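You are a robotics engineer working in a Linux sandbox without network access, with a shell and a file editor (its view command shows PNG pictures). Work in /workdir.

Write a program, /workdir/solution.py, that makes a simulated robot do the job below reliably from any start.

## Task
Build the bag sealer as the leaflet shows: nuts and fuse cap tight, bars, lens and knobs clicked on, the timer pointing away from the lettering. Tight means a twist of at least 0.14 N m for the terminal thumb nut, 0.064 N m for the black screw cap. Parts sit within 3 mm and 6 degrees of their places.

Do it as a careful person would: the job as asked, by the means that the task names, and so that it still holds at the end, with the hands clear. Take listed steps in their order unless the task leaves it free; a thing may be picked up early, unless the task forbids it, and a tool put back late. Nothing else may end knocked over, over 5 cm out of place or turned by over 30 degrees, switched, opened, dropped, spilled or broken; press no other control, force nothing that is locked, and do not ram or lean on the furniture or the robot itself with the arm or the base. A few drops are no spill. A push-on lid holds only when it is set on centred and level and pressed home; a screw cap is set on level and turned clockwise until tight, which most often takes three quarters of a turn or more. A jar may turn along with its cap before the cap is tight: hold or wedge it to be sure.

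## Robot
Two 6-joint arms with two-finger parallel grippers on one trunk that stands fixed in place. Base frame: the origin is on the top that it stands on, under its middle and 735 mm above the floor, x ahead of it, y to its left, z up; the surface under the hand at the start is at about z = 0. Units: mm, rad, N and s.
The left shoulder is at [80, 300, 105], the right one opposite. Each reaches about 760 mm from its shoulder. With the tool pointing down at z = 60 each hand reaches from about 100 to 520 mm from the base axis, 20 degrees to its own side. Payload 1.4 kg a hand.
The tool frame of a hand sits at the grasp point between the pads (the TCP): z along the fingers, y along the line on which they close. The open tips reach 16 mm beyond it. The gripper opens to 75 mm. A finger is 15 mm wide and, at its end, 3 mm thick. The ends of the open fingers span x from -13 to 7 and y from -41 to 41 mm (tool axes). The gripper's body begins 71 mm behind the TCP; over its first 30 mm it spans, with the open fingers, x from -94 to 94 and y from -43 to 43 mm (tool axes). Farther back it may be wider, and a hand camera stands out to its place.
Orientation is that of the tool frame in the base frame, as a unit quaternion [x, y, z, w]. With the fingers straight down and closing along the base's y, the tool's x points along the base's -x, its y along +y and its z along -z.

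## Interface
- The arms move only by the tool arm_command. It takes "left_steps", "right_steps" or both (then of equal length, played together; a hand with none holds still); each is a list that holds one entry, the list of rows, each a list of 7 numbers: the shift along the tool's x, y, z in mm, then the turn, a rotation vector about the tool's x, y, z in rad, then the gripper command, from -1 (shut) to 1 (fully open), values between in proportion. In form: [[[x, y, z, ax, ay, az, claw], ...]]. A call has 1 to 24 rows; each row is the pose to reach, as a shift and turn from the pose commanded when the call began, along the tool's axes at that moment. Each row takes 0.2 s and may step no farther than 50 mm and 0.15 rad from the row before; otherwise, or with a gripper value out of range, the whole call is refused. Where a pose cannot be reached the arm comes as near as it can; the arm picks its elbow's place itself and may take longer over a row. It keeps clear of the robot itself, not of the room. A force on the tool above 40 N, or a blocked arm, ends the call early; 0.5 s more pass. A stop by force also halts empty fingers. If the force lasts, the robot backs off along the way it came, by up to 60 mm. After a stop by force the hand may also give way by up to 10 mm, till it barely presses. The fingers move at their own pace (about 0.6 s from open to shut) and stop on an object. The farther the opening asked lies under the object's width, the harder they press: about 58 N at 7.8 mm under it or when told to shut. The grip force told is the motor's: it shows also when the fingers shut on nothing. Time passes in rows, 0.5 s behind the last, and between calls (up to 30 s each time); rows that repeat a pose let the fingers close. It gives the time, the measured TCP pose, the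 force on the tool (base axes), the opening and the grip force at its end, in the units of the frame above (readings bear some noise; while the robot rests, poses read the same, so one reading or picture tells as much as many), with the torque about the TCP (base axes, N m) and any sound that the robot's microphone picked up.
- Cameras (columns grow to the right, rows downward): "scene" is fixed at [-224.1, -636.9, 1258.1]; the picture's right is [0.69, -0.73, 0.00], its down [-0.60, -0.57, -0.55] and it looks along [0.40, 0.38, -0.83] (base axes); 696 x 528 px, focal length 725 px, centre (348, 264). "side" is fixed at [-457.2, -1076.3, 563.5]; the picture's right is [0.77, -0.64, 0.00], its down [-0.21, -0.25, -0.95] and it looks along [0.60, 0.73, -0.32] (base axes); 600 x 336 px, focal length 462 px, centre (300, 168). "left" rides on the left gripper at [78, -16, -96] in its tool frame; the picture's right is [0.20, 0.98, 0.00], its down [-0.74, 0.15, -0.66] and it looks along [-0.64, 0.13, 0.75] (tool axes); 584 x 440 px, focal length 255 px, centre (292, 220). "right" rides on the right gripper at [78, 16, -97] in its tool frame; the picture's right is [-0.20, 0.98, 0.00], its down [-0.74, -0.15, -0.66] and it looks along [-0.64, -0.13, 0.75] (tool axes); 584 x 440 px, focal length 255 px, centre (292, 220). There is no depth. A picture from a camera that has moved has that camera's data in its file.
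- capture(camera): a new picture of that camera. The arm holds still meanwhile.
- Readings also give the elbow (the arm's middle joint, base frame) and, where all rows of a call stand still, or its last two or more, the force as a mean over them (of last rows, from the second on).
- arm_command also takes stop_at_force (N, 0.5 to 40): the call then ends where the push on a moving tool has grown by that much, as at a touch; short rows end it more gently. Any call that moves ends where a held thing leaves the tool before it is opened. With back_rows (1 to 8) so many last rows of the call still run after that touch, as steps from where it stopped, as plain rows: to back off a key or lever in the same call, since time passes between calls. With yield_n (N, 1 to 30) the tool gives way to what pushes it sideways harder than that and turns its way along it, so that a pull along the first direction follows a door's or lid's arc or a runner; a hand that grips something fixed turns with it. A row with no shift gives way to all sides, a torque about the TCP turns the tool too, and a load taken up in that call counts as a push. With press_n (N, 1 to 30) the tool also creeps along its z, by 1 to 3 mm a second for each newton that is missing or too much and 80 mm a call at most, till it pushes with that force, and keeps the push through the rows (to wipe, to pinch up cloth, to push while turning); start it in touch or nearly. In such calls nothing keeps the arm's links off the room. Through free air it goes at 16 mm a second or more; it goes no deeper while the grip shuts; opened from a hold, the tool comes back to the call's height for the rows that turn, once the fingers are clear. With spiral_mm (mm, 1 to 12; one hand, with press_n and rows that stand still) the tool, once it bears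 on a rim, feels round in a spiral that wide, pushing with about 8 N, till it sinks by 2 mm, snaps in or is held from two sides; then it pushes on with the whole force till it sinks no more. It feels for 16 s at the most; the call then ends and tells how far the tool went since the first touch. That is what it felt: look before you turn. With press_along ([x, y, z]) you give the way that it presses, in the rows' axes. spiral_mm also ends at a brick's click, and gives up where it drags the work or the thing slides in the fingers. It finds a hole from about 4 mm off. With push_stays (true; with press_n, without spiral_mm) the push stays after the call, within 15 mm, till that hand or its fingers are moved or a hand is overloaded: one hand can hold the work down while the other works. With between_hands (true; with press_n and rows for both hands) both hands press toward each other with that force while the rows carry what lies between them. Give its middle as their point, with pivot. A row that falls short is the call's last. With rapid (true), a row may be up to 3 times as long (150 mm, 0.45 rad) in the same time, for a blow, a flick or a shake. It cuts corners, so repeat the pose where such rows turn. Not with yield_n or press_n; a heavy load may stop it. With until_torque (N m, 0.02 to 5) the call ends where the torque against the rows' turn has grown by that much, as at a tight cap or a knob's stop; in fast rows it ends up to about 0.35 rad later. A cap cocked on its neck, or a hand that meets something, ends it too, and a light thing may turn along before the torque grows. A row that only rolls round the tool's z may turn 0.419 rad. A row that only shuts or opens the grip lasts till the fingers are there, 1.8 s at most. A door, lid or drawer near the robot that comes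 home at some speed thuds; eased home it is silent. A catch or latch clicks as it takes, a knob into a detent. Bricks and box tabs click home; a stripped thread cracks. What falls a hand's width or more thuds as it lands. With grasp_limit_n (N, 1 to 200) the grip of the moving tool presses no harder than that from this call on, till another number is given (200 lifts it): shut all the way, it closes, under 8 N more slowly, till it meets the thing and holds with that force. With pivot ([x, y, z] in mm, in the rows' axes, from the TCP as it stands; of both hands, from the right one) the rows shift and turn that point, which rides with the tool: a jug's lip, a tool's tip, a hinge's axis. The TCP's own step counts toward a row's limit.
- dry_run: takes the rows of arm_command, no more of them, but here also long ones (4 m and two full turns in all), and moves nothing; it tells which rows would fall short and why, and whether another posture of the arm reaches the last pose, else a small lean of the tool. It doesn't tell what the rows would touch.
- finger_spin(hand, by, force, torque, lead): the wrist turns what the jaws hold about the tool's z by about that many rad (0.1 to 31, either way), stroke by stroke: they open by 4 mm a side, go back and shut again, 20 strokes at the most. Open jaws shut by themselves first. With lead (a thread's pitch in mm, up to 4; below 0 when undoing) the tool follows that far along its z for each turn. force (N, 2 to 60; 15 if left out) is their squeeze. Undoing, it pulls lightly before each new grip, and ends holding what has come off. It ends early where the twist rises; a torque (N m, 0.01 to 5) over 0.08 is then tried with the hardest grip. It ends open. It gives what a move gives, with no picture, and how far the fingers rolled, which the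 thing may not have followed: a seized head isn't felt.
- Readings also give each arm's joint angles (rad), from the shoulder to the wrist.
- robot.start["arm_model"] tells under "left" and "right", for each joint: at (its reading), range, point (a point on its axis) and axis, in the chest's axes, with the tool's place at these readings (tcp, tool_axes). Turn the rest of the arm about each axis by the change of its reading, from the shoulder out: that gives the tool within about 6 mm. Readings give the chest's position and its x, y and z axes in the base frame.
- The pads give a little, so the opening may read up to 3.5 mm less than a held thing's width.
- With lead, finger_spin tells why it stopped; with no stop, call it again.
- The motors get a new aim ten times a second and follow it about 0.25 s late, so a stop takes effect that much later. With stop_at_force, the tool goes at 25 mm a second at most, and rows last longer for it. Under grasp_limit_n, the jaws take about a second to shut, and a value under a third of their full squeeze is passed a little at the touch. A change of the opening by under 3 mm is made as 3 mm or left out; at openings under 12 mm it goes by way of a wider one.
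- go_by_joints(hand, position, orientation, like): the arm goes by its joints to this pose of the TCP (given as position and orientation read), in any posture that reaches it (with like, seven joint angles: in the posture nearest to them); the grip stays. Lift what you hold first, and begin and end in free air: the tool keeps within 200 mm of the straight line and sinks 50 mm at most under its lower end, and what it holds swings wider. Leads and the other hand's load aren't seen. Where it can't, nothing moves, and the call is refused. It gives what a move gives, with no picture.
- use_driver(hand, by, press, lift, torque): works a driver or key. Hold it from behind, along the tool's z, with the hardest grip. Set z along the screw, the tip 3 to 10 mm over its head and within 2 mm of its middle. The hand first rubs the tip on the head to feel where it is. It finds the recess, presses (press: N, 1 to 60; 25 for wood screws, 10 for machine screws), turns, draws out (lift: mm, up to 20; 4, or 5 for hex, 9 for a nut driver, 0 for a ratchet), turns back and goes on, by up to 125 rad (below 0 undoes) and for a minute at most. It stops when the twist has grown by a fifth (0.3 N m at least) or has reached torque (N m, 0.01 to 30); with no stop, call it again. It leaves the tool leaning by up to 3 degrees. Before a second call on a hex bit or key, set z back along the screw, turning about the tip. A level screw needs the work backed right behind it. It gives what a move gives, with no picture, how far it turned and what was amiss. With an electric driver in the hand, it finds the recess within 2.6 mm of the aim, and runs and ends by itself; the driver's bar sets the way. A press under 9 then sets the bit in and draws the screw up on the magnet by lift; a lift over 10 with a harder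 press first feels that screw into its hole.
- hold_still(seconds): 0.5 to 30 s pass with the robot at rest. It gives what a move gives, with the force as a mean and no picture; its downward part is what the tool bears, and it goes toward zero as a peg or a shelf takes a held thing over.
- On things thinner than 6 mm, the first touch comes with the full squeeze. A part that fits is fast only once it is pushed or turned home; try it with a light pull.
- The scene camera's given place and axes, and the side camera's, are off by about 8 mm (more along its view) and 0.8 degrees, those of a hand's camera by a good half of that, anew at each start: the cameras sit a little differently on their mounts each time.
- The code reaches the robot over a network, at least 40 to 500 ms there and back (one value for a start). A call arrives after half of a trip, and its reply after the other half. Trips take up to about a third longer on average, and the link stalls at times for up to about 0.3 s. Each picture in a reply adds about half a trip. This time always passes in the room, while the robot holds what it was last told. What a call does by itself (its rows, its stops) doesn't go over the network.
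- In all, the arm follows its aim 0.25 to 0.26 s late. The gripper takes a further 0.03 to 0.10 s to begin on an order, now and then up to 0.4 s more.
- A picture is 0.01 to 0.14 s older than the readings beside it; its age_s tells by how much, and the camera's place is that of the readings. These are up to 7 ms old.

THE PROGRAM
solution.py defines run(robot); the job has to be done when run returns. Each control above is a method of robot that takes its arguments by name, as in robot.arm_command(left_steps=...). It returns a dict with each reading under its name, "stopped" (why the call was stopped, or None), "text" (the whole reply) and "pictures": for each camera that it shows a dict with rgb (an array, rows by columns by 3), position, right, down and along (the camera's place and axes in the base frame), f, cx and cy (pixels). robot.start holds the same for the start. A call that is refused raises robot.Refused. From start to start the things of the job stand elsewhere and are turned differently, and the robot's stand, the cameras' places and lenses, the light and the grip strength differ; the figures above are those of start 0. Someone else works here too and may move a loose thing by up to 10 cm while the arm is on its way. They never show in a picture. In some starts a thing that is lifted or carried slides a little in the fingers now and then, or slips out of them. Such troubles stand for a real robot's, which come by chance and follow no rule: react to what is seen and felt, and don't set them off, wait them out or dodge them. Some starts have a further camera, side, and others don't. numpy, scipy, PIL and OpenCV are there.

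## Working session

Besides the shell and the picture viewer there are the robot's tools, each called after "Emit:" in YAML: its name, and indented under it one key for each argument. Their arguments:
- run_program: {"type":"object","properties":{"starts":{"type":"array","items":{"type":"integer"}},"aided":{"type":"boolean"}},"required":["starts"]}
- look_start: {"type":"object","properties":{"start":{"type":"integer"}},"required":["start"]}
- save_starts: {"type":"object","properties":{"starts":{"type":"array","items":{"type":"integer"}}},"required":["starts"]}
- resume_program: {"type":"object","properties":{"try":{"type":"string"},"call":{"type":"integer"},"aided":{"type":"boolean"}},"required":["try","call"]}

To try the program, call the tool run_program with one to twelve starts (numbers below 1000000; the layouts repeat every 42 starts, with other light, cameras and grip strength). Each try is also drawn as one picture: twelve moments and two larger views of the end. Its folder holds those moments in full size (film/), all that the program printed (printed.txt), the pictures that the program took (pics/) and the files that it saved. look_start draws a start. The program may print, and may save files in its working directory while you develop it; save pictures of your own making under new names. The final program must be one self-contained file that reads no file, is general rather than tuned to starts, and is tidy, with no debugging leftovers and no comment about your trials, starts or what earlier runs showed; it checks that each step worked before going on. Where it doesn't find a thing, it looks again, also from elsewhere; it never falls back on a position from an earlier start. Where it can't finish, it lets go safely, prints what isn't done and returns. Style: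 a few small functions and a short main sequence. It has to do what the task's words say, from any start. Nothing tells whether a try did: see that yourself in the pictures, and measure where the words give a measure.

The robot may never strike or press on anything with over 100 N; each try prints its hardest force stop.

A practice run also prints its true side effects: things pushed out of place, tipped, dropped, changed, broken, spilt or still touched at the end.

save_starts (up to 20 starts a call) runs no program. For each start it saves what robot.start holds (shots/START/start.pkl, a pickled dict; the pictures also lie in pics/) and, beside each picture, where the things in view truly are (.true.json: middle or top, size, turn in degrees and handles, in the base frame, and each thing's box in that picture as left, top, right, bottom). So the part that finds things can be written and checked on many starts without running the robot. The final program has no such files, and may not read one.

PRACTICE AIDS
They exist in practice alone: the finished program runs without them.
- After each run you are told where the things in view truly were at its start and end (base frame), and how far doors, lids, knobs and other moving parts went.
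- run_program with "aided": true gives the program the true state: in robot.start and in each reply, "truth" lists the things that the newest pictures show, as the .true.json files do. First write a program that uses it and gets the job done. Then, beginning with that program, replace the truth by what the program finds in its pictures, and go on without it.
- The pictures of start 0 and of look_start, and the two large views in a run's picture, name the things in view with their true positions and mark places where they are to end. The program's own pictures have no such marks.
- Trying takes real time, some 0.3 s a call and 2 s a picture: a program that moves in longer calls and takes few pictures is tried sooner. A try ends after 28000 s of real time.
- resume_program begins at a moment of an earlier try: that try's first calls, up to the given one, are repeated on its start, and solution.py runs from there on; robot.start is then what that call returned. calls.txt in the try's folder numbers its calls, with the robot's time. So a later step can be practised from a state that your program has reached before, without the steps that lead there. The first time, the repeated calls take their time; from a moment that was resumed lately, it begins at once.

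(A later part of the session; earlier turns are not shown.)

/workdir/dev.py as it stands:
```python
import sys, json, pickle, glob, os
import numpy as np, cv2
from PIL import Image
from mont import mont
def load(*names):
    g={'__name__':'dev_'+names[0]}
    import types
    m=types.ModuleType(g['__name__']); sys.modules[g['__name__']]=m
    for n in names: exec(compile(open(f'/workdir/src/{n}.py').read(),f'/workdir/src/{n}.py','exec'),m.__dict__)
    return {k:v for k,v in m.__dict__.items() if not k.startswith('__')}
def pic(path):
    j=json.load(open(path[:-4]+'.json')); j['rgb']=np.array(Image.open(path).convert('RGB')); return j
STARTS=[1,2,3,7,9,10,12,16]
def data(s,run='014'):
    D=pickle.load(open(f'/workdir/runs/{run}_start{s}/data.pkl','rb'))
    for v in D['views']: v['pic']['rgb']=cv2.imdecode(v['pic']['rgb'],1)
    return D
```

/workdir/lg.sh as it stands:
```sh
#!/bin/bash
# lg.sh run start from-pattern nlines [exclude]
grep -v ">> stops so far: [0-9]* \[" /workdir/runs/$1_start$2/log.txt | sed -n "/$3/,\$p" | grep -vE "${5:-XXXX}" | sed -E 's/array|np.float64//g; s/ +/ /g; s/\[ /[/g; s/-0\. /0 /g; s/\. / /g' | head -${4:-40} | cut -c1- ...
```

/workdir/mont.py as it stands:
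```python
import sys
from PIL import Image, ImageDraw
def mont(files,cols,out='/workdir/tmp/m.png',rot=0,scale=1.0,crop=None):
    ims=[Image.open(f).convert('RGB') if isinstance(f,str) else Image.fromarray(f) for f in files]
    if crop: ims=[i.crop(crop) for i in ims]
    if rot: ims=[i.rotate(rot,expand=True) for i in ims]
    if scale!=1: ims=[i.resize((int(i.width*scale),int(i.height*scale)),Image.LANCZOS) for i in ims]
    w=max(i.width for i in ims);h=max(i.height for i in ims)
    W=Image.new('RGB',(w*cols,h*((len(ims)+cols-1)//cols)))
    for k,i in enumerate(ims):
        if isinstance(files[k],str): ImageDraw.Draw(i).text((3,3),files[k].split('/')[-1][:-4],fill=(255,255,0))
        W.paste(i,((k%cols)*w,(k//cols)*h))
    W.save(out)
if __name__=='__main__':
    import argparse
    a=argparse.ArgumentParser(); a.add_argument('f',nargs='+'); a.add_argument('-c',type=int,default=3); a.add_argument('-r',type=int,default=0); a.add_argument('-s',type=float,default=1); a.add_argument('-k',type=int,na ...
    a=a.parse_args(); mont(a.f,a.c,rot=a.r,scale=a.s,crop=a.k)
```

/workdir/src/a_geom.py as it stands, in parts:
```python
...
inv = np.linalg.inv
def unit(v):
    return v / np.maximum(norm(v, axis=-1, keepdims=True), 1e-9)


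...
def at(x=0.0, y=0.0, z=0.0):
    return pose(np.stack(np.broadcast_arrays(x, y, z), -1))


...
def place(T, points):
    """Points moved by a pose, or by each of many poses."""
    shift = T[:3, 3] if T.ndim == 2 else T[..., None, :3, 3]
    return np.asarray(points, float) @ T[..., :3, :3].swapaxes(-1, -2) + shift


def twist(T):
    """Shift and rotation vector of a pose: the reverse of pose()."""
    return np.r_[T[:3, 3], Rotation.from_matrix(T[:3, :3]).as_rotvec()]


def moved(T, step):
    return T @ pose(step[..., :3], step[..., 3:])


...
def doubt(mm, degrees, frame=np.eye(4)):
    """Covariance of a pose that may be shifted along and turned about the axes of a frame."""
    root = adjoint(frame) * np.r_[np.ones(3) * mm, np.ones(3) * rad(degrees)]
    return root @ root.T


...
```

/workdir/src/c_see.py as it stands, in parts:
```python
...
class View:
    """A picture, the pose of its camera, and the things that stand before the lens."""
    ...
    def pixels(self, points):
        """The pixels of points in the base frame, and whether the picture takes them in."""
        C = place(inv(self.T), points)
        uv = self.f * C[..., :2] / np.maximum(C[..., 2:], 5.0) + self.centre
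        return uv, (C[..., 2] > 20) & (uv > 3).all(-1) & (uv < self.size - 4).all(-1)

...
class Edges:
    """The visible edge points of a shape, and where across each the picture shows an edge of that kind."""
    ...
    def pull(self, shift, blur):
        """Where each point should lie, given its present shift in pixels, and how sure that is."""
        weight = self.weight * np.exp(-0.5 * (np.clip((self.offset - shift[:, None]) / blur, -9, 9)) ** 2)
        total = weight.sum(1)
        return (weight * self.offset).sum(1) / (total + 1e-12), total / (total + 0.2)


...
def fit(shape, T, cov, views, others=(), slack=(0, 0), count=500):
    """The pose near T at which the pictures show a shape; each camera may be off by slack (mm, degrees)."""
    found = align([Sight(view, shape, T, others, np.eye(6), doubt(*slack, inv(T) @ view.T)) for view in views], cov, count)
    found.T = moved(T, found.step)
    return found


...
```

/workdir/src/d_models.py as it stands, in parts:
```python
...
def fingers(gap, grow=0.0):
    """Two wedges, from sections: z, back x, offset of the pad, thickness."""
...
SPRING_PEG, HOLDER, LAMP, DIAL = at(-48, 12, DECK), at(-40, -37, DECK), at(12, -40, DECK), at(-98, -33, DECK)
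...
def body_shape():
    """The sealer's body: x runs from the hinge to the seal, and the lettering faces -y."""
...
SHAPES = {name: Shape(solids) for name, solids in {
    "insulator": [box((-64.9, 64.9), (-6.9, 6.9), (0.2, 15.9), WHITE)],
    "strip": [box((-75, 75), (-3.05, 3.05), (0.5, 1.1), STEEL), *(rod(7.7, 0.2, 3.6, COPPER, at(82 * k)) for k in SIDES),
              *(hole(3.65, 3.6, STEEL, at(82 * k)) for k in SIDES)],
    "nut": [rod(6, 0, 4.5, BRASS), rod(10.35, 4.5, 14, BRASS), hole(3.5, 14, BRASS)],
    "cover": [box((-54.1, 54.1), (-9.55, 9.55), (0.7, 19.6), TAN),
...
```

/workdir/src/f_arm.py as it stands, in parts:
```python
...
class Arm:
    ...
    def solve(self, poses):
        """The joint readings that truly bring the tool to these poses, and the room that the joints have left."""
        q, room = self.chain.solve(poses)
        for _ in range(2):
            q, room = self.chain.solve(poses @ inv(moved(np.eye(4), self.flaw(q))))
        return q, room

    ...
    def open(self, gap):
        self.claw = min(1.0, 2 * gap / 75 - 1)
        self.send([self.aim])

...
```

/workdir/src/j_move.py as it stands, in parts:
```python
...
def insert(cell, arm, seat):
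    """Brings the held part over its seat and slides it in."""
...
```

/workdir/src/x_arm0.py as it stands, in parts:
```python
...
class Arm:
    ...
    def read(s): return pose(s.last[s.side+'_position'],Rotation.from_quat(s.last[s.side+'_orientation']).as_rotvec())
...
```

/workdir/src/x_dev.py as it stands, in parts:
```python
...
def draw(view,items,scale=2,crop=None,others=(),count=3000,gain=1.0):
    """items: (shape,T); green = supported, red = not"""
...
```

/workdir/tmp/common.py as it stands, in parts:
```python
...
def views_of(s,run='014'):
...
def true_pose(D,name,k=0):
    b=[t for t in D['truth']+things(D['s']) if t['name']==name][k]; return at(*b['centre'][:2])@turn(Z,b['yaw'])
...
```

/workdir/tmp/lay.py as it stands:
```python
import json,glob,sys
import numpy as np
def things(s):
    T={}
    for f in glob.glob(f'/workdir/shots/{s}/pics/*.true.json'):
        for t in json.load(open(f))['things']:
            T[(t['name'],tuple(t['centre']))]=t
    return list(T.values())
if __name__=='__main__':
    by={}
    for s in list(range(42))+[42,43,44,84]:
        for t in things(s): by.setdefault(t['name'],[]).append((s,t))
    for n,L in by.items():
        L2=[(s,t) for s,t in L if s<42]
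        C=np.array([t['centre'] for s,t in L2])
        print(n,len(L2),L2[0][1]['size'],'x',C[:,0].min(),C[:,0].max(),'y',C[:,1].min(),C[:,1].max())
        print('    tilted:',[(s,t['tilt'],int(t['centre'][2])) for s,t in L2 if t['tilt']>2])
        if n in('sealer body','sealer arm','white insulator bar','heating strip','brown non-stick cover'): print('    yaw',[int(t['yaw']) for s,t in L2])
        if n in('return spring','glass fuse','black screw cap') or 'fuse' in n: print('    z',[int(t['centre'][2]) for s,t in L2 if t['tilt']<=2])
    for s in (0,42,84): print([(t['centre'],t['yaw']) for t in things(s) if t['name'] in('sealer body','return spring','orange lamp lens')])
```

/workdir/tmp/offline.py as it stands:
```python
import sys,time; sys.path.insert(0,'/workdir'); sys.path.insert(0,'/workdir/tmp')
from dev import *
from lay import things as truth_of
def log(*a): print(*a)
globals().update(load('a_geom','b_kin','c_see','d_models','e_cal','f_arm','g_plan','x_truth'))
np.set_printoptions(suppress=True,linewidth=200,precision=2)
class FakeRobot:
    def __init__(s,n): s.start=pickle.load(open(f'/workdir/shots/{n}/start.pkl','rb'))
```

View /workdir/tmp/m.png

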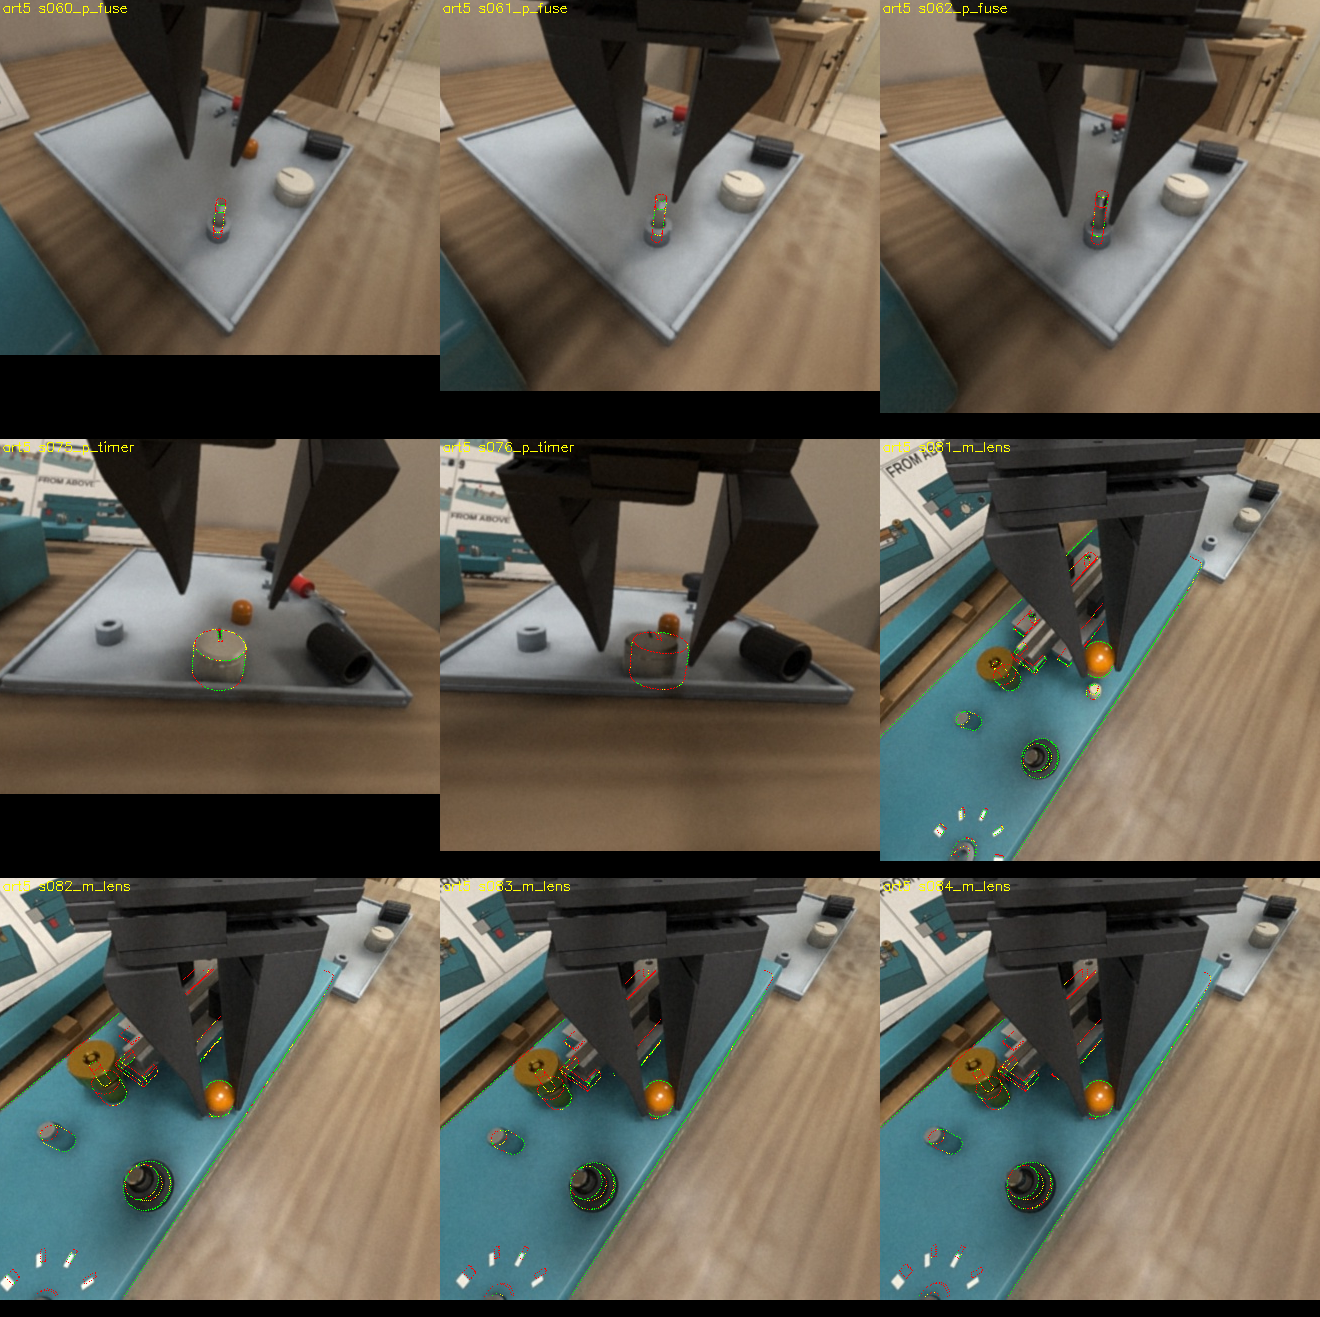

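```bash
cd /workdir; cat src/x_dev.py | head -30; cat > tmp/refit.py <<'E'
exec(open('/workdir/tmp/offline.py').read())
globals().update(load('a_geom','c_see','d_models','x_dev'))
DEG=np.r_[1,1,1,57.3,57.3,57.3]
def rd(f):
    d=pickle.load(open(f,'rb')); rgb=cv2.imdecode(d['rgb'],1)[...,::-1]
    v=View(dict(rgb=rgb,f=254.9,cx=292,cy=220),np.ones(3),d['T'],[(fingers(d['gap'],.7),inv(d['mount']))]); v.rgb=rgb.astype(np.float32)
    return d,v
B=body_shape()
if __name__=='__main__':
  for f in sorted(glob.glob('/workdir/runs/020_start5/s08[0-6]_m_lens.pkl')):
    d,v=rd(f); (n,TP),(_,TB)=d['items']; tool=d['T']@inv(d['mount'])
    print(f[-15:],'lens in body',(inv(TB@LAMP)@TP)[:3,3])
    for dz in (0,6,12):
      for size in (1.5,5):
        T0=at(0,0,dz)@TB
        F=fit(B,T0,doubt(size,size/3,inv(T0)@tool),[v],[(SHAPES[n],TP)],count=1500)
        print('   ',dz,size,'%.3f'%F.support,(inv(F.T@LAMP)@TP)[:3,3],twist(inv(tool)@TB@inv(F.T)@tool)*DEG)
E
python3 tmp/refit.py
```

```text
def cam_pose(p):
    T=np.eye(4); T[:3,:3]=Rotation.from_matrix(np.array([p[k] for k in ("right","down","along")]).T).as_matrix(); T[:3,3]=p['position']; return T
def draw(view,items,scale=2,crop=None,others=(),count=3000,gain=1.0):
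    """items: (shape,T); green = supported, red = not"""
    im=cv2.resize(np.clip(view.rgb*gain,0,255).astype(np.uint8),None,fx=scale,fy=scale,interpolation=cv2.INTER_CUBIC)
    for shape,T in items:
        e=Edges(view,shape,T,list(others),3,count)
        if not len(e.points): continue
        w=e.pull(np.zeros(len(e.points)),.8)[1]
        for (u,v),k in zip(view.pixels(e.points)[0],w):
            x,y=int(round((u+.5)*scale-.5)),int(round((v+.5)*scale-.5)); im[y:y+1+(scale>3),x:x+1+(scale>3)]=(0,255,0) if k>.5 else (255,255,0) if k>.25 else (255,0,0)
    if crop is not None:
        x0,y0,x1,y1=[int(c*scale) for c in crop]
        im=np.pad(im,((900,900),(900,900),(0,0)))[y0+900:y1+900,x0+900:x1+900]
    return np.ascontiguousarray(im[::-1,::-1])
def around(view,point,w,h=None):
    u,v=view.pixels(np.array(point,float))[0]; h=h or w
    u=np.clip(u,0,584); v=np.clip(v,0,440)
    return (int(u-w),int(v-h),int(u+w),int(v+h))
def refine(build,par,free,obs,blurs,prior=2.0,count=1200,verbose=True,inner=8):
    """obs: list of dict(view,T,cov,others[,T0,key,args]); fits par[free] and each pose (prior cov about T0). Obs with the same key share the pose step."""
    n=len(free); p0=dict(par)
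    for o in obs: o.setdefault('T0',o['T'].copy())
    for blur in blurs:
        cache={}; groups={}
        for i,o in enumerate(obs):
            a=o.get('args',())
            if a not in cache:
                sh=build(par,*a); cache[a]=sh,np.array([(build({**par,k:par[k]+1e-3},*a).points-sh.points)/1e-3 for k in free]).reshape(n,len(sh.points),3)
            shape,dP=cache[a]; T=o['T']; e=Edges(o['view'],shape,T,o.get('others',[]),int(2.5*blur)+2,count)
s080_m_lens.pkl lens in body [335.01  25.62 -31.72]
    0 1.5 0.000 [335.01  25.62 -31.72] [ 0.  0.  0.  0. -0.  0.]
    0 5 0.000 [335.01  25.62 -31.72] [ 0.  0.  0.  0. -0.  0.]
    6 1.5 0.000 [335.01  25.62 -37.72] [-1.58  0.05  5.79  0.   -0.    0.  ]
    6 5 0.000 [335.01  25.62 -37.72] [-1.58  0.05  5.79  0.   -0.    0.  ]
    12 1.5 0.000 [335.01  25.62 -43.72] [-3.15  0.09 11.58  0.   -0.    0.  ]
    12 5 0.000 [335.01  25.62 -43.72] [-3.15  0.09 11.58  0.   -0.    0.  ]
s081_m_lens.pkl lens in body [ 4.05  1.01 47.05]
    0 1.5 0.513 [ 4.08  1.12 46.73] [-0.07  0.16  0.3   0.29 -0.36  0.22]
    0 5 0.519 [ 3.82  0.9  46.25] [ 0.19  0.14  0.86  0.14 -0.56  0.27]
    6 1.5 0.522 [ 3.96  1.06 46.1 ] [-0.1   0.15  0.94  0.12 -0.42  0.21]
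    6 5 0.518 [ 3.94  1.   46.19] [-0.01  0.13  0.87  0.13 -0.46  0.23]
    12 1.5 0.480 [ 4.8   2.74 38.92] [-4.51  0.55  7.26 -0.53  1.94 -0.17]
    12 5 0.518 [ 3.93  0.87 46.13] [ 0.09  0.03  0.96  0.06 -0.52  0.24]
s082_m_lens.pkl lens in body [ 0.55 -2.01 11.97]
    0 1.5 0.452 [ 0.21 -2.16 11.66] [ 0.3   0.05  0.38 -0.3  -0.13 -0.14]
    0 5 0.463 [-0.1  -1.52  4.87] [-2.33  0.48  6.79 -2.    2.16 -0.7 ]
    6 1.5 0.474 [ 0.22 -0.53  3.25] [-3.53  1.52  8.1  -0.44  1.85 -0.14]
    6 5 0.467 [-0.08 -1.39  4.34] [-2.67  0.49  7.26 -2.27  2.52 -0.86]
    12 1.5 0.490 [-0.12 -0.31  1.8 ] [-3.88  1.94  9.5  -0.57  2.12 -0.21]
    12 5 0.455 [-0.13 -1.48  4.1 ] [-2.77  0.3   7.51 -2.81  2.93 -1.11]
s083_m_lens.pkl lens in body [-0.33 -2.01 17.28]
    0 1.5 0.439 [-0.48 -2.01 17.09] [ 0.06  0.06  0.21 -0.15 -0.03 -0.08]
    0 5 0.447 [-0.17 -1.57 11.09] [-2.63 -0.44  5.82 -2.12  2.2  -0.62]
    6 1.5 0.471 [-0.24 -0.14  8.39] [-4.04  1.34  8.2   0.05  1.58  0.29]
    6 5 0.450 [-0.24 -1.48 10.89] [-2.73 -0.33  6.01 -2.14  2.32 -0.64]
    12 1.5 0.462 [-0.89  0.59  6.5 ] [-4.52  2.63 10.01  0.99  1.46  0.39]
    12 5 0.446 [-0.44 -1.47 10.76] [-2.63 -0.19  6.16 -2.16  2.31 -0.7 ]
s084_m_lens.pkl lens in body [ 0.27 -3.49 17.88]
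    0 1.5 0.410 [ 0.04 -3.16 17.52] [-0.21  0.37  0.32 -0.07  0.17 -0.08]
    0 5 0.444 [ 0.73 -2.19 10.26] [-4.17 -0.25  7.01 -2.72  3.63 -0.91]
    6 1.5 0.435 [ 0.03 -2.49 10.12] [-2.93  0.51  7.34 -1.26  1.75 -0.29]
    6 5 0.440 [ 0.6  -2.38 10.35] [-3.81 -0.24  6.98 -2.58  3.25 -0.82]
    12 1.5 0.439 [ 0.05 -0.51  5.69] [-5.35  2.6  11.3   0.9   1.7   0.29]
    12 5 0.441 [ 0.19 -3.05 10.64] [-2.8  -0.48  6.9  -2.73  2.59 -0.9 ]
s085_m_lens.pkl lens in body [ 0.19 -2.43 15.7 ]
    0 1.5 0.404 [ 0.2  -2.35 15.27] [-0.17  0.02  0.4  -0.14  0.01 -0.06]
    0 5 0.433 [ 0.01 -3.66  8.32] [-1.43 -1.73  7.37 -3.6   1.56 -1.12]
    6 1.5 0.430 [-0.05 -1.34  5.32] [-3.56  1.06  9.81 -0.35  1.   -0.06]
    6 5 0.438 [-0.23 -3.66  7.96] [-1.38 -1.6   7.76 -3.74  1.6  -1.23]
    12 1.5 0.467 [-0.23 -0.66  3.95] [-4.31  1.88 11.02  0.21  1.18  0.16]
    12 5 0.442 [-0.19 -3.55  7.69] [-1.58 -1.55  7.99 -3.74  1.72 -1.22]
s086_m_lens.pkl lens in body [ 0.62 -2.83 19.38]
    0 1.5 0.389 [ 0.37 -2.3  19.22] [-0.24  0.56  0.09 -0.01  0.04 -0.03]
    0 5 0.394 [ 0.41 -4.9  11.27] [-0.83 -2.58  8.28 -4.36  0.9  -1.41]
    6 1.5 0.419 [-0.12 -1.16  7.74] [-3.86  1.94 11.02  0.14  0.72  0.08]
    6 5 0.411 [ 0.69 -5.85 11.02] [-0.15 -3.54  8.71 -4.64 -0.03 -1.52]
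    12 1.5 0.443 [-0.08 -0.37  4.32] [-5.59  2.5  14.13  0.07  1.64  0.12]
    12 5 0.401 [ 1.17 -5.04 10.95] [-1.32 -3.28  8.5  -4.56  0.85 -1.48]
```

```bash
cd /workdir; python3 - <<'E'
import pickle
for s in range(0,42,1):
    d=pickle.load(open(f'shots/{s}/start.pkl','rb'))
    print(s,[(k,round(p['f'],1),p['cx'],p['cy'],p['rgb'].shape[:2]) for k,p in d['pictures'].items() if k in('left','right')],[k for k in d['pictures']['left']] if s==0 else '') if s<12 else None
E
cat runs/020_start5/pics/*left*.json | head -c 700; ls runs/020_start5/pics | wc -l; grep -n "calib\|mount" runs/020_start5/log.txt | head
```

```text
0 [('right', 254.9, 292.0, 220.0, (440, 584)), ('left', 254.9, 292.0, 220.0, (440, 584))] ['position', 'right', 'down', 'along', 'f', 'cx', 'cy', 'age_s', 'rgb']
1 [('right', 254.9, 292.0, 220.0, (440, 584)), ('left', 254.9, 292.0, 220.0, (440, 584))] 
2 [('right', 254.9, 292.0, 220.0, (440, 584)), ('left', 254.9, 292.0, 220.0, (440, 584))] 
3 [('right', 254.9, 292.0, 220.0, (440, 584)), ('left', 254.9, 292.0, 220.0, (440, 584))] 
4 [('right', 254.9, 292.0, 220.0, (440, 584)), ('left', 254.9, 292.0, 220.0, (440, 584))] 
5 [('right', 254.9, 292.0, 220.0, (440, 584)), ('left', 254.9, 292.0, 220.0, (440, 584))] 
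6 [('right', 254.9, 292.0, 220.0, (440, 584)), ('left', 254.9, 292.0, 220.0, (440, 584))] 
7 [('right', 254.9, 292.0, 220.0, (440, 584)), ('left', 254.9, 292.0, 220.0, (440, 584))] 
8 [('right', 254.9, 292.0, 220.0, (440, 584)), ('left', 254.9, 292.0, 220.0, (440, 584))] 
9 [('right', 254.9, 292.0, 220.0, (440, 584)), ('left', 254.9, 292.0, 220.0, (440, 584))] 
10 [('right', 254.9, 292.0, 220.0, (440, 584)), ('left', 254.9, 292.0, 220.0, (440, 584))] 
11 [('right', 254.9, 292.0, 220.0, (440, 584)), ('left', 254.9, 292.0, 220.0, (440, 584))] 
{"position": [159.5, 479.7, 211.3], "right": [-0.2187, 0.9758, 0.0023], "down": [0.7431, 0.1651, 0.6485], "along": [0.6324, 0.1435, -0.7613], "f": 254.9, "cx": 292.0, "cy": 220.0, "age_s": 0.115}{"position": [304.9, 284.6, 257.7], "right": [-0.1969, 0.9799, -0.0327], "down": [0.6174, 0.1498, 0.7723], "along": [0.7616, 0.1318, -0.6345], "f": 254.9, "cx": 292.0, "cy": 220.0, "age_s": 0.105}{"position": [388.7, 285.5, 229.6], "right": [-0.1959, 0.9796, -0.045], "down": [0.5691, 0.151, 0.8083], "along": [0.7987, 0.1328, -0.5869], "f": 254.9, "cx": 292.0, "cy": 220.0, "age_s": 0.133}{"position": [364.9, 425.0, 231.1], "right": [-0.5877, 0.8079, -0.0438], "down": [0.4483, 0.3702, 0.8135], "along":464
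3:calibrated 0.6787771329133017
6:calibrated 0.7426254443756496
```

```bash
cd /workdir; cat tmp/common.py | head -40; python3 - <<'E'
import sys; sys.path.insert(0,'/workdir')
from dev import *
D=data(1); print(D.keys()); import collections; print(collections.Counter((v['tag'],v.get('side')) for v in D['views'])); print(D['views'][0].keys())
E
ls tmp/*.pkl; sed -n 30,60p src/x_dev.py
```

```text
import sys; sys.path.insert(0,'/workdir')
from dev import *
globals().update(load('a_geom','b_kin','c_see','d_models','e_cal','x_filter','x_dev'))
np.set_printoptions(suppress=True,linewidth=200,precision=2)
sys.path.insert(0,'/workdir/tmp'); from lay import things
OPEN=fingers(75); MASK=fingers(75,.7)
def views_of(s,run='014'):
    D=data(s,run); D['s']=s; V=[]; D['mount']={}
    for side in('left','right'):
        R=[(i,v) for i,v in enumerate(D['views']) if v['side']==side]; ch=Chain(D['model'][side],np.array([0,0,105.]))
        gain=TABLE/np.median(sum([table_tone(v['pic']['rgb']) for i,v in R],[]),0)
        M=inv(R[0][1]['read'])@cam_pose(R[0][1]['pic']); M=moved(M,np.mean([twist(inv(M)@inv(v['read'])@cam_pose(v['pic'])) for i,v in R],0))
        F=fit(OPEN,np.eye(4),doubt((2.5,2.9,6),.4,M),[View(v['pic'],gain,M) for i,v in R[:12:3]]); mount=inv(F.T)@M; D['mount'][side]=mount
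        for i,v in R:
            tool=cam_pose(v['pic'])@inv(M); w=View(v['pic'],gain,tool@mount,[(MASK,inv(mount))]); w.rec=v; w.side=side; w.i=i; w.s=s; w.mount=mount; V.append(w)
            qa=ch.solve([v['aim'],v['read']])[0]; w.D=flaw_slopes(ch,v['q']); w.read=moved(tool,-w.D[:,:6]@(PLAY*np.tanh((qa[0]-qa[1])/.004))); w.tag=v['tag']
    V.sort(key=lambda w:w.i)
    return V,D
def true_pose(D,name,k=0):
    b=[t for t in D['truth']+things(D['s']) if t['name']==name][k]; return at(*b['centre'][:2])@turn(Z,b['yaw'])
def calibrate(V,D,marks,verbose=False,size=(.7,.5),zt=.01):
    """marks: name->(shape,T0)"""
    K=Filter()
    for side in('left','right'): K.add(side,FLAW_MEAN,np.diag(FLAW_SIZE**2))
    for n,(sh,T) in marks.items(): K.add(n,np.zeros(6),doubt((size[0],size[0],.01 if n=="body" else zt),(.001,.001,size[1])))
    def upd(v): v.tool=moved(v.read,v.D@K[v.side]); v.T=v.tool@v.mount
    for blur in (20,5):
        S=[]
        for v in V:
            upd(v)
            for n,(sh,T0) in marks.items():
                T=moved(T0,K[n])
                if v.pixels(place(T,sh.points))[1].mean()<.2: continue
                A=adjoint(inv(T)@v.tool)
                S.append(Sight(v,sh,T,[(a,moved(b,K[m])) for m,(a,b) in marks.items() if m!=n],K.slopes(**{n:np.eye(6),v.side:-A@v.D}),doubt(.3,.12,inv(T)@v.tool))); S[-1].n=n
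        F=align(S,K.cov,400,blur); K.mean=K.mean+F.step
    K.cov=F.cov
    for v in V: upd(v)
    if verbose:
        for s in S:
dict_keys(['views', 'truth', 'model'])
Counter({('survey', 'left'): 15, ('survey', 'right'): 15, ('body', 'left'): 10, ('body', 'right'): 8, ('sealer arm', 'left'): 5, ('terminal thumb nut', 'left'): 4, ('clamp bar', 'right'): 4, ('sealer arm', 'right'): 3, ('white insulator bar', 'left'): 2, ('heating strip', 'left'): 2, ('brown non-stick cover', 'left'): 2, ('return spring', 'left'): 2, ('red hinge pin', 'right'): 2, ('black push knob', 'right'): 2, ('black screw cap', 'right'): 2, ('orange lamp lens', 'right'): 2, ('white timer knob', 'right'): 2, ('fuse', 'right'): 2})
dict_keys(['tag', 'side', 'pic', 'read', 'q', 'aim', 'truth', 'force'])
tmp/body1.pkl
tmp/body2.pkl
tmp/cams0.pkl
tmp/cams1.pkl
tmp/cams2.pkl
tmp/cams3.pkl
tmp/cams4_1.pkl
tmp/cams4_9.pkl
tmp/colours.pkl
tmp/fing1.pkl
tmp/fing2.pkl
tmp/fing8.pkl
tmp/marks3.pkl
tmp/parts.pkl
            shape,dP=cache[a]; T=o['T']; e=Edges(o['view'],shape,T,o.get('others',[]),int(2.5*blur)+2,count)
            if len(e.points)<5: continue
            P=place(inv(T),e.points); S=e.slope@T[:3,:3]
            ia,ib=shape.ends[e.edge].T; s=(norm(P-shape.points[ia],axis=1)/norm(shape.points[ib]-shape.points[ia],axis=1))[:,None]
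            groups.setdefault(o.get('key',('i',i)),[]).append((o,e,np.c_[((dP[:,ia]*(1-s)+dP[:,ib]*s)*S).sum(2).T,S,np.cross(P,S)]))
        x=np.zeros(n); y={k:np.zeros(6) for k in groups}
        for it in range(inner):
            H=np.eye(n)/prior**2; g=np.array([p0[k]-par[k] for k in free])/prior**2; back=[]; stat=[]
            for key,G in groups.items():
                A=np.zeros((n+6,n+6)); b=np.zeros(n+6)
                for o,e,J in G:
                    d=J@np.r_[x,y[key]]; r,w=e.pull(d,blur); W=w/max(1,blur)**2*o.get('weight',1)
                    A+=J.T@(J*W[:,None]); b+=J.T@(W*r); stat.append((w.mean(),np.sqrt((w*(r-d)**2).sum()/(w.sum()+1e-9)))); o['stat']=stat[-1]
                L=np.linalg.inv(o['cov']+1e-10*np.eye(6)); A[n:,n:]+=L; b[n:]+=L@twist(inv(o['T'])@o['T0'])
                K=np.linalg.inv(A[n:,n:]); H+=A[:n,:n]-A[:n,n:]@K@A[n:,:n]; g+=b[:n]-A[:n,n:]@K@b[n:]; back.append((key,K,A[n:,:n],b[n:]))
            x=np.linalg.solve(H,g) if n else np.zeros(0)
            for key,K,B,b in back: y[key]=K@(b-B@x)
        for k,d in zip(free,x): par[k]+=d
        for key,G in groups.items():
            for o,e,J in G: o['T']=moved(o['T'],y[key])
    if verbose:
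        print('support %.2f rms %.2f n %d'%(*np.mean(stat,0),len(stat)))
        if n: print(' '.join('%s=%.2f%s'%(k,par[k],'?' if s>.3 else '') for k,s in zip(free,np.sqrt(np.diag(np.linalg.inv(H))))))
    return par
```

```bash
cd /workdir; cat > tmp/lens1.py <<'E'
exec(open('/workdir/tmp/common.py').read())
import time
B=body_shape()
def warp(v,L):
    if not hasattr(v,'raw'): v.raw=v.rgb
    xy=(np.dstack(np.meshgrid(np.arange(584),np.arange(440)))-v.centre)/v.f; r2=(xy**2).sum(2,keepdims=True)
    uv=(xy*(1+L[0]+L[1]*r2+L[4]*r2**2)*v.f+v.centre+L[2:4]*v.f).astype(np.float32)
    v.rgb=cv2.remap(v.raw,uv[...,0],uv[...,1],cv2.INTER_CUBIC,borderMode=cv2.BORDER_REPLICATE)
def lensfit(O,sd):
    L=np.zeros(5)
    for blur in (4,3,2,1.5,1,1,.8,.8):
        G=[]
        for o in O:
            v,T=o['v'],o['T']; warp(v,L); e=Edges(v,B,T,[],int(2.5*blur)+1,1500)
            if len(e.points)<50: continue
            xy=(v.pixels(e.points)[0]-v.centre)/v.f; a=unit(e.slope@v.T[:3,:2]); r2=(xy**2).sum(1); d=(xy*a).sum(1)*v.f
            G.append((o,e,np.c_[d,d*r2,a*v.f,d*r2**2,e.slope@T[:3,:3],np.cross(e.points-T[:3,3],e.slope)@T[:3,:3]]))
        x=np.zeros(5); Y=[np.zeros(6)]*len(G)
        for it in range(6):
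            H=np.diag(1/sd**2); g=-L/sd**2; back=[]; st=[]
            for (o,e,J),y in zip(G,Y):
                r,w=e.pull(J@np.r_[x,y],blur); W=w/max(1,blur)**2; A=J.T@(J*W[:,None]); b=J.T@(W*r); st.append(w.mean())
                A[5:,5:]+=np.diag(1/np.r_[20,20,20,.1,.1,.1]**2); K=inv(A[5:,5:]); H=H+A[:5,:5]-A[:5,5:]@K@A[5:,:5]; g=g+b[:5]-A[:5,5:]@K@b[5:]; back.append((K,A[5:,:5],b[5:]))
            x=np.linalg.solve(H,g); Y=[K@(b-A@x) for K,A,b in back]
        L=L+x
        for (o,e,J),y in zip(G,Y): o['T']=moved(o['T'],y)
    return L,np.mean(st),np.sqrt(np.diag(inv(H)))
if __name__=='__main__':
  for s in map(int,sys.argv[1:]):
    V,D=views_of(s); TB=true_pose(D,'sealer body')
    for side in ('left','right'):
        O=[]
        for v in V:
            if v.side==side and v.tag in('survey','body') and v.pixels(place(TB,B.points))[1].mean()>.5:
                F=fit(B,TB,doubt(12,3.5,inv(TB)@v.T),[v],count=800)
                if F.support>.4: O.append(dict(v=v,T=F.T))
        out=[lensfit([dict(o) for o in O],np.array(sd)) for sd in ([1e-6]*5,[.05,.05,1e-6,1e-6,1e-6],[.05,.05,.02,.02,1e-6])]
        print(s,side,len(O),' | '.join('%.3f '%sup+str((L*[100,100,255,255,100])[:4]) for L,sup,e in out),flush=True)
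E
(python3 tmp/lens1.py 1 2 3 7 > tmp/o1.txt & python3 tmp/lens1.py 9 10 12 16 > tmp/o2.txt; wait); cat tmp/o1.txt tmp/o2.txt
```

```text
1 left 10 0.676 [-0.  0. -0. -0.] | 0.674 [-0.42  0.04 -0.   -0.  ] | 0.673 [-0.99  0.01  0.15 -1.98]
1 right 12 0.688 [ 0. -0.  0. -0.] | 0.687 [-0.11 -0.09  0.   -0.  ] | 0.687 [-0.92 -0.06  1.5  -3.17]
2 left 8 0.692 [ 0. -0. -0. -0.] | 0.692 [ 0.05 -0.06 -0.   -0.  ] | 0.689 [-1.24 -0.84 -3.15 -4.01]
2 right 9 0.710 [-0.  0.  0. -0.] | 0.709 [ 0.04  0.19  0.   -0.  ] | 0.710 [-0.26  0.3  -0.14 -1.41]
3 left 9 0.642 [-0. -0.  0.  0.] | 0.641 [-0.21 -0.07  0.    0.  ] | 0.643 [-0.26 -0.03  0.9   0.3 ]
3 right 9 0.715 [0. 0. 0. 0.] | 0.715 [-0.05 -0.03  0.   -0.  ] | 0.712 [-0.08  0.05  1.11 -0.03]
7 left 12 0.699 [ 0. -0.  0. -0.] | 0.698 [ 0.28 -0.05  0.   -0.  ] | 0.698 [-0.54  0.09  0.57 -2.95]
7 right 9 0.707 [-0.  0.  0. -0.] | 0.707 [-0.06 -0.   -0.   -0.  ] | 0.708 [-0.29  0.12  0.   -1.44]
9 left 9 0.717 [-0.  0. -0. -0.] | 0.717 [-0.37  0.03 -0.   -0.  ] | 0.714 [-0.69  0.05 -0.57 -1.48]
9 right 10 0.696 [-0. -0.  0. -0.] | 0.691 [-0.85 -0.23  0.   -0.  ] | 0.687 [-3.61 -0.27 -0.62 -8.39]
10 left 11 0.605 [-0.  0. -0. -0.] | 0.625 [-1.12 -0.36 -0.   -0.  ] | 0.622 [-4.07 -0.49  0.35 -9.01]
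10 right 11 0.726 [ 0.  0. -0.  0.] | 0.726 [ 0.16  0.11 -0.    0.  ] | 0.725 [ 0.25  0.13 -0.05  0.35]
12 left 10 0.717 [-0.  0.  0.  0.] | 0.714 [-0.57 -0.02  0.   -0.  ] | 0.715 [-0.75  0.02  0.54 -0.62]
12 right 9 0.696 [-0.  0.  0.  0.] | 0.695 [-0.3  -0.02  0.    0.  ] | 0.695 [-0.23 -0.01  0.35  0.57]
16 left 11 0.657 [-0.  0. -0. -0.] | 0.658 [-0.34  0.07 -0.   -0.  ] | 0.620 [-3.73 -0.97 -1.77 -9.44]
16 right 10 0.695 [-0. -0.  0. -0.] | 0.696 [-0.09 -0.02  0.   -0.  ] | 0.694 [-0.21 -0.05  0.72 -0.28]
```

```bash
cd /workdir; cat > tmp/refit2.py <<'E'
exec(open('/workdir/tmp/refit.py').read().split("if __name__")[0])
ims=[]
for name,dzs in (('081',(0,12)),('082',(0,12))):
    d,v=rd(f'/workdir/runs/020_start5/s{name}_m_lens.pkl'); (n,TP),(_,TB)=d['items']; tool=d['T']@inv(d['mount'])
    for dz in dzs:
        T0=at(0,0,dz)@TB; F=fit(B,T0,doubt(1.5,.5,inv(T0)@tool),[v],[(SHAPES[n],TP)],count=1500)
        ims.append(draw(v,[(B,F.T)],2,(120,0,480,330),others=[(SHAPES[n],TP)]))
mont(ims,2)
E
python3 tmp/refit2.py; ./lg.sh 020 5 "== lens" 12 ">>" | cut -c1-150 | tail -5
```

```text
 locate 0.60 [-0.4 -1 -1.7 1.6 1 0.5]
 measure 0.72 0.72 [0 0 -1.1 -0.8 1.7 -0.1] 
 locate 0.53 [2.8 -1.7 -3.4 1.3 1.3 0 ]
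 measure 0.72 0.73 [0.2 -0.1 -1.2 -0.6 1.4 -0.1] 
 miss [2.2 0.8 1.6] tilt 2.7 t 1903.3
```

View /workdir/tmp/m.png

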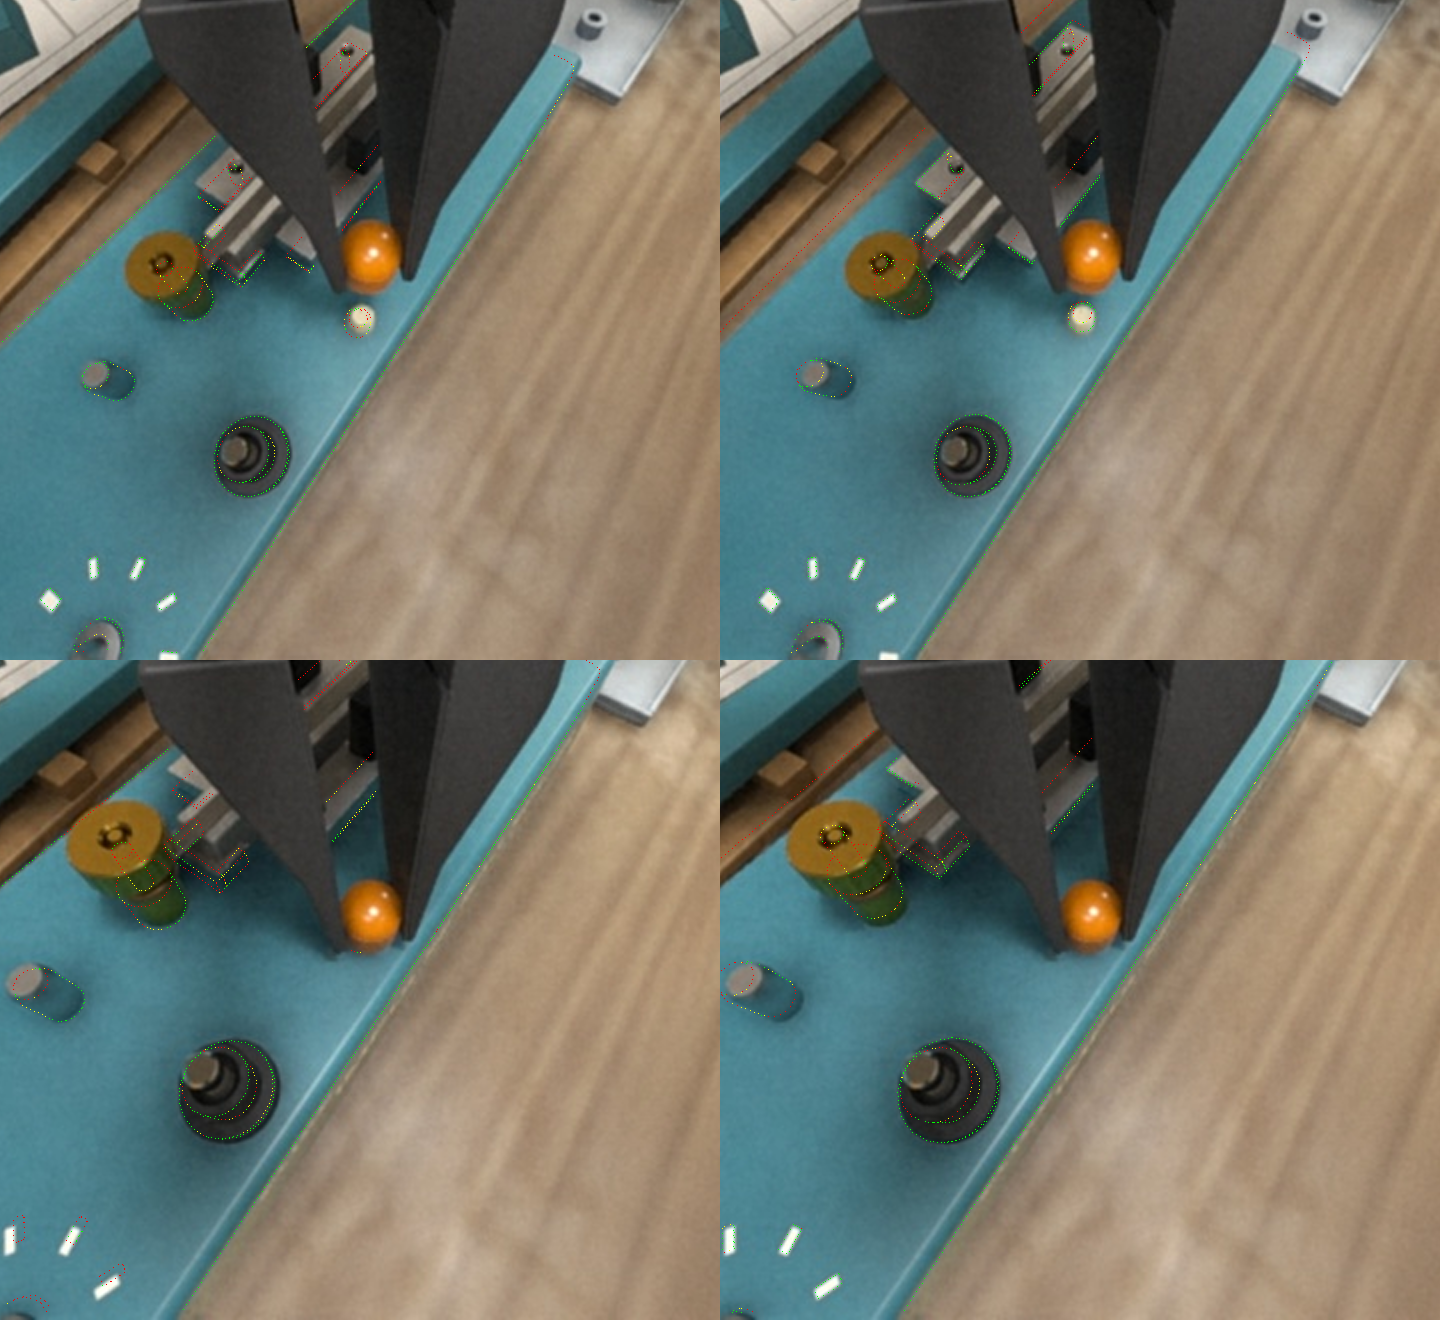

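```bash
cd /workdir; python3 - <<'E'
import sys; sys.path.insert(0,'tmp')
from lay import things
import collections
S=collections.defaultdict(lambda:collections.defaultdict(list))
for s in range(42):
    for t in things(s):
        if t.get('tilt',0)<2: S[t['name']][tuple(t['size']) if 'size' in t else None].append(s)
for n,d in S.items(): print(n,{k:(v if len(d)>1 and len(v)<8 else len(v)) for k,v in list(d.items())[:8]})
print([t for t in things(5) if t['name']=='sealer body'])
E
grep -A12 "END\|truly" runs/020_start5/printed.txt | head -5; head -8 runs/020_start5/log.txt
```

```text
sealer body {(350.0, 110.0, 106.0): 42}
white insulator bar {(130.0, 14.0, 16.0): 42}
heating strip {(180.0, 16.0, 4.0): 42}
brown non-stick cover {(108.0, 30.0, 20.0): 42}
return spring {(18.0, 18.0, 41.0): 41}
sealer arm {(328.0, 26.0, 35.0): 42}
red hinge pin {(18.0, 64.0, 18.0): 29}
terminal thumb nut {(21.0, 21.0, 14.0): 66}
clamp bar {(100.0, 16.0, 30.0): 77}
black push knob {(40.0, 40.0, 34.0): 42}
orange lamp lens {(16.0, 16.0, 16.0): 39}
white timer knob {(28.0, 28.0, 18.0): 42}
sealer parts tray {(210.0, 240.0, 18.0): 7}
sealer fittings tray {(210.0, 240.0, 18.0): 14}
fuse {(6.0, 6.0, 32.0): 23}
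black screw cap {(23.0, 23.0, 30.0): 7}
[{'name': 'sealer body', 'centre': [325.0, 133.0, 53.0], 'size': [350.0, 110.0, 106.0], 'yaw': -91.0, 'tilt': 0, 'foot_top_z': [0.0, 106.0], 'box': [0, 117, 89, 272]}]
body 0.76 [322. 132.] -93
  way body ['0.670', '0.231']
calibrated 0.6787771329133017
tray 0.68 [380. 462.] -84
tray 0.87 [ 348. -198.] -93
calibrated 0.7426254443756496
  way tray ['0.527', '0.475']
  way tray ['0.600', '0.545']
```

```bash
cd /workdir; cat > tmp/refit3.py <<'E'
exec(open('/workdir/tmp/refit.py').read().split("if __name__")[0])
ims=[]
for name in ('004_m_insulator','024_m_nut','041_m_bar','056_m_bar','065_m_fuse','106_m_knob'):
    d,v=rd(f'/workdir/runs/020_start5/s{name}.pkl'); (n,TP),(_,TB)=d['items']; tool=d['T']@inv(d['mount'])
    F=fit(B,TB,doubt(1.5,.5,inv(TB)@tool),[v],[(SHAPES[n],TP)],count=1500); print(name,F.support,v.T[:3,3],place(inv(TB),v.T[:3,3]))
    ims.append(draw(v,[(B,F.T)],1,(0,0,584,350),others=[(SHAPES[n],TP)]))
mont(ims,2)
E
python3 tmp/refit3.py
```

```text
004_m_insulator 0.0 [380.94 366.44 130.15] [-235.19   56.5   130.15]
024_m_nut 0.0 [180.69 462.63 131.37] [-328.06 -145.3   131.37]
041_m_bar 0.6327910918952506 [ 367.07 -277.61  117.28] [409.01  53.23 117.28]
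056_m_bar 0.4177039279085543 [293.33 -41.78 181.12] [174.42 -24.38 181.12]
065_m_fuse 0.4728360706292704 [188.26 212.11 186.93] [ -77.71 -133.62  186.93]
106_m_knob 0.0 [ 323.79 -206.98   98.21] [339.1    8.79  98.21]
```

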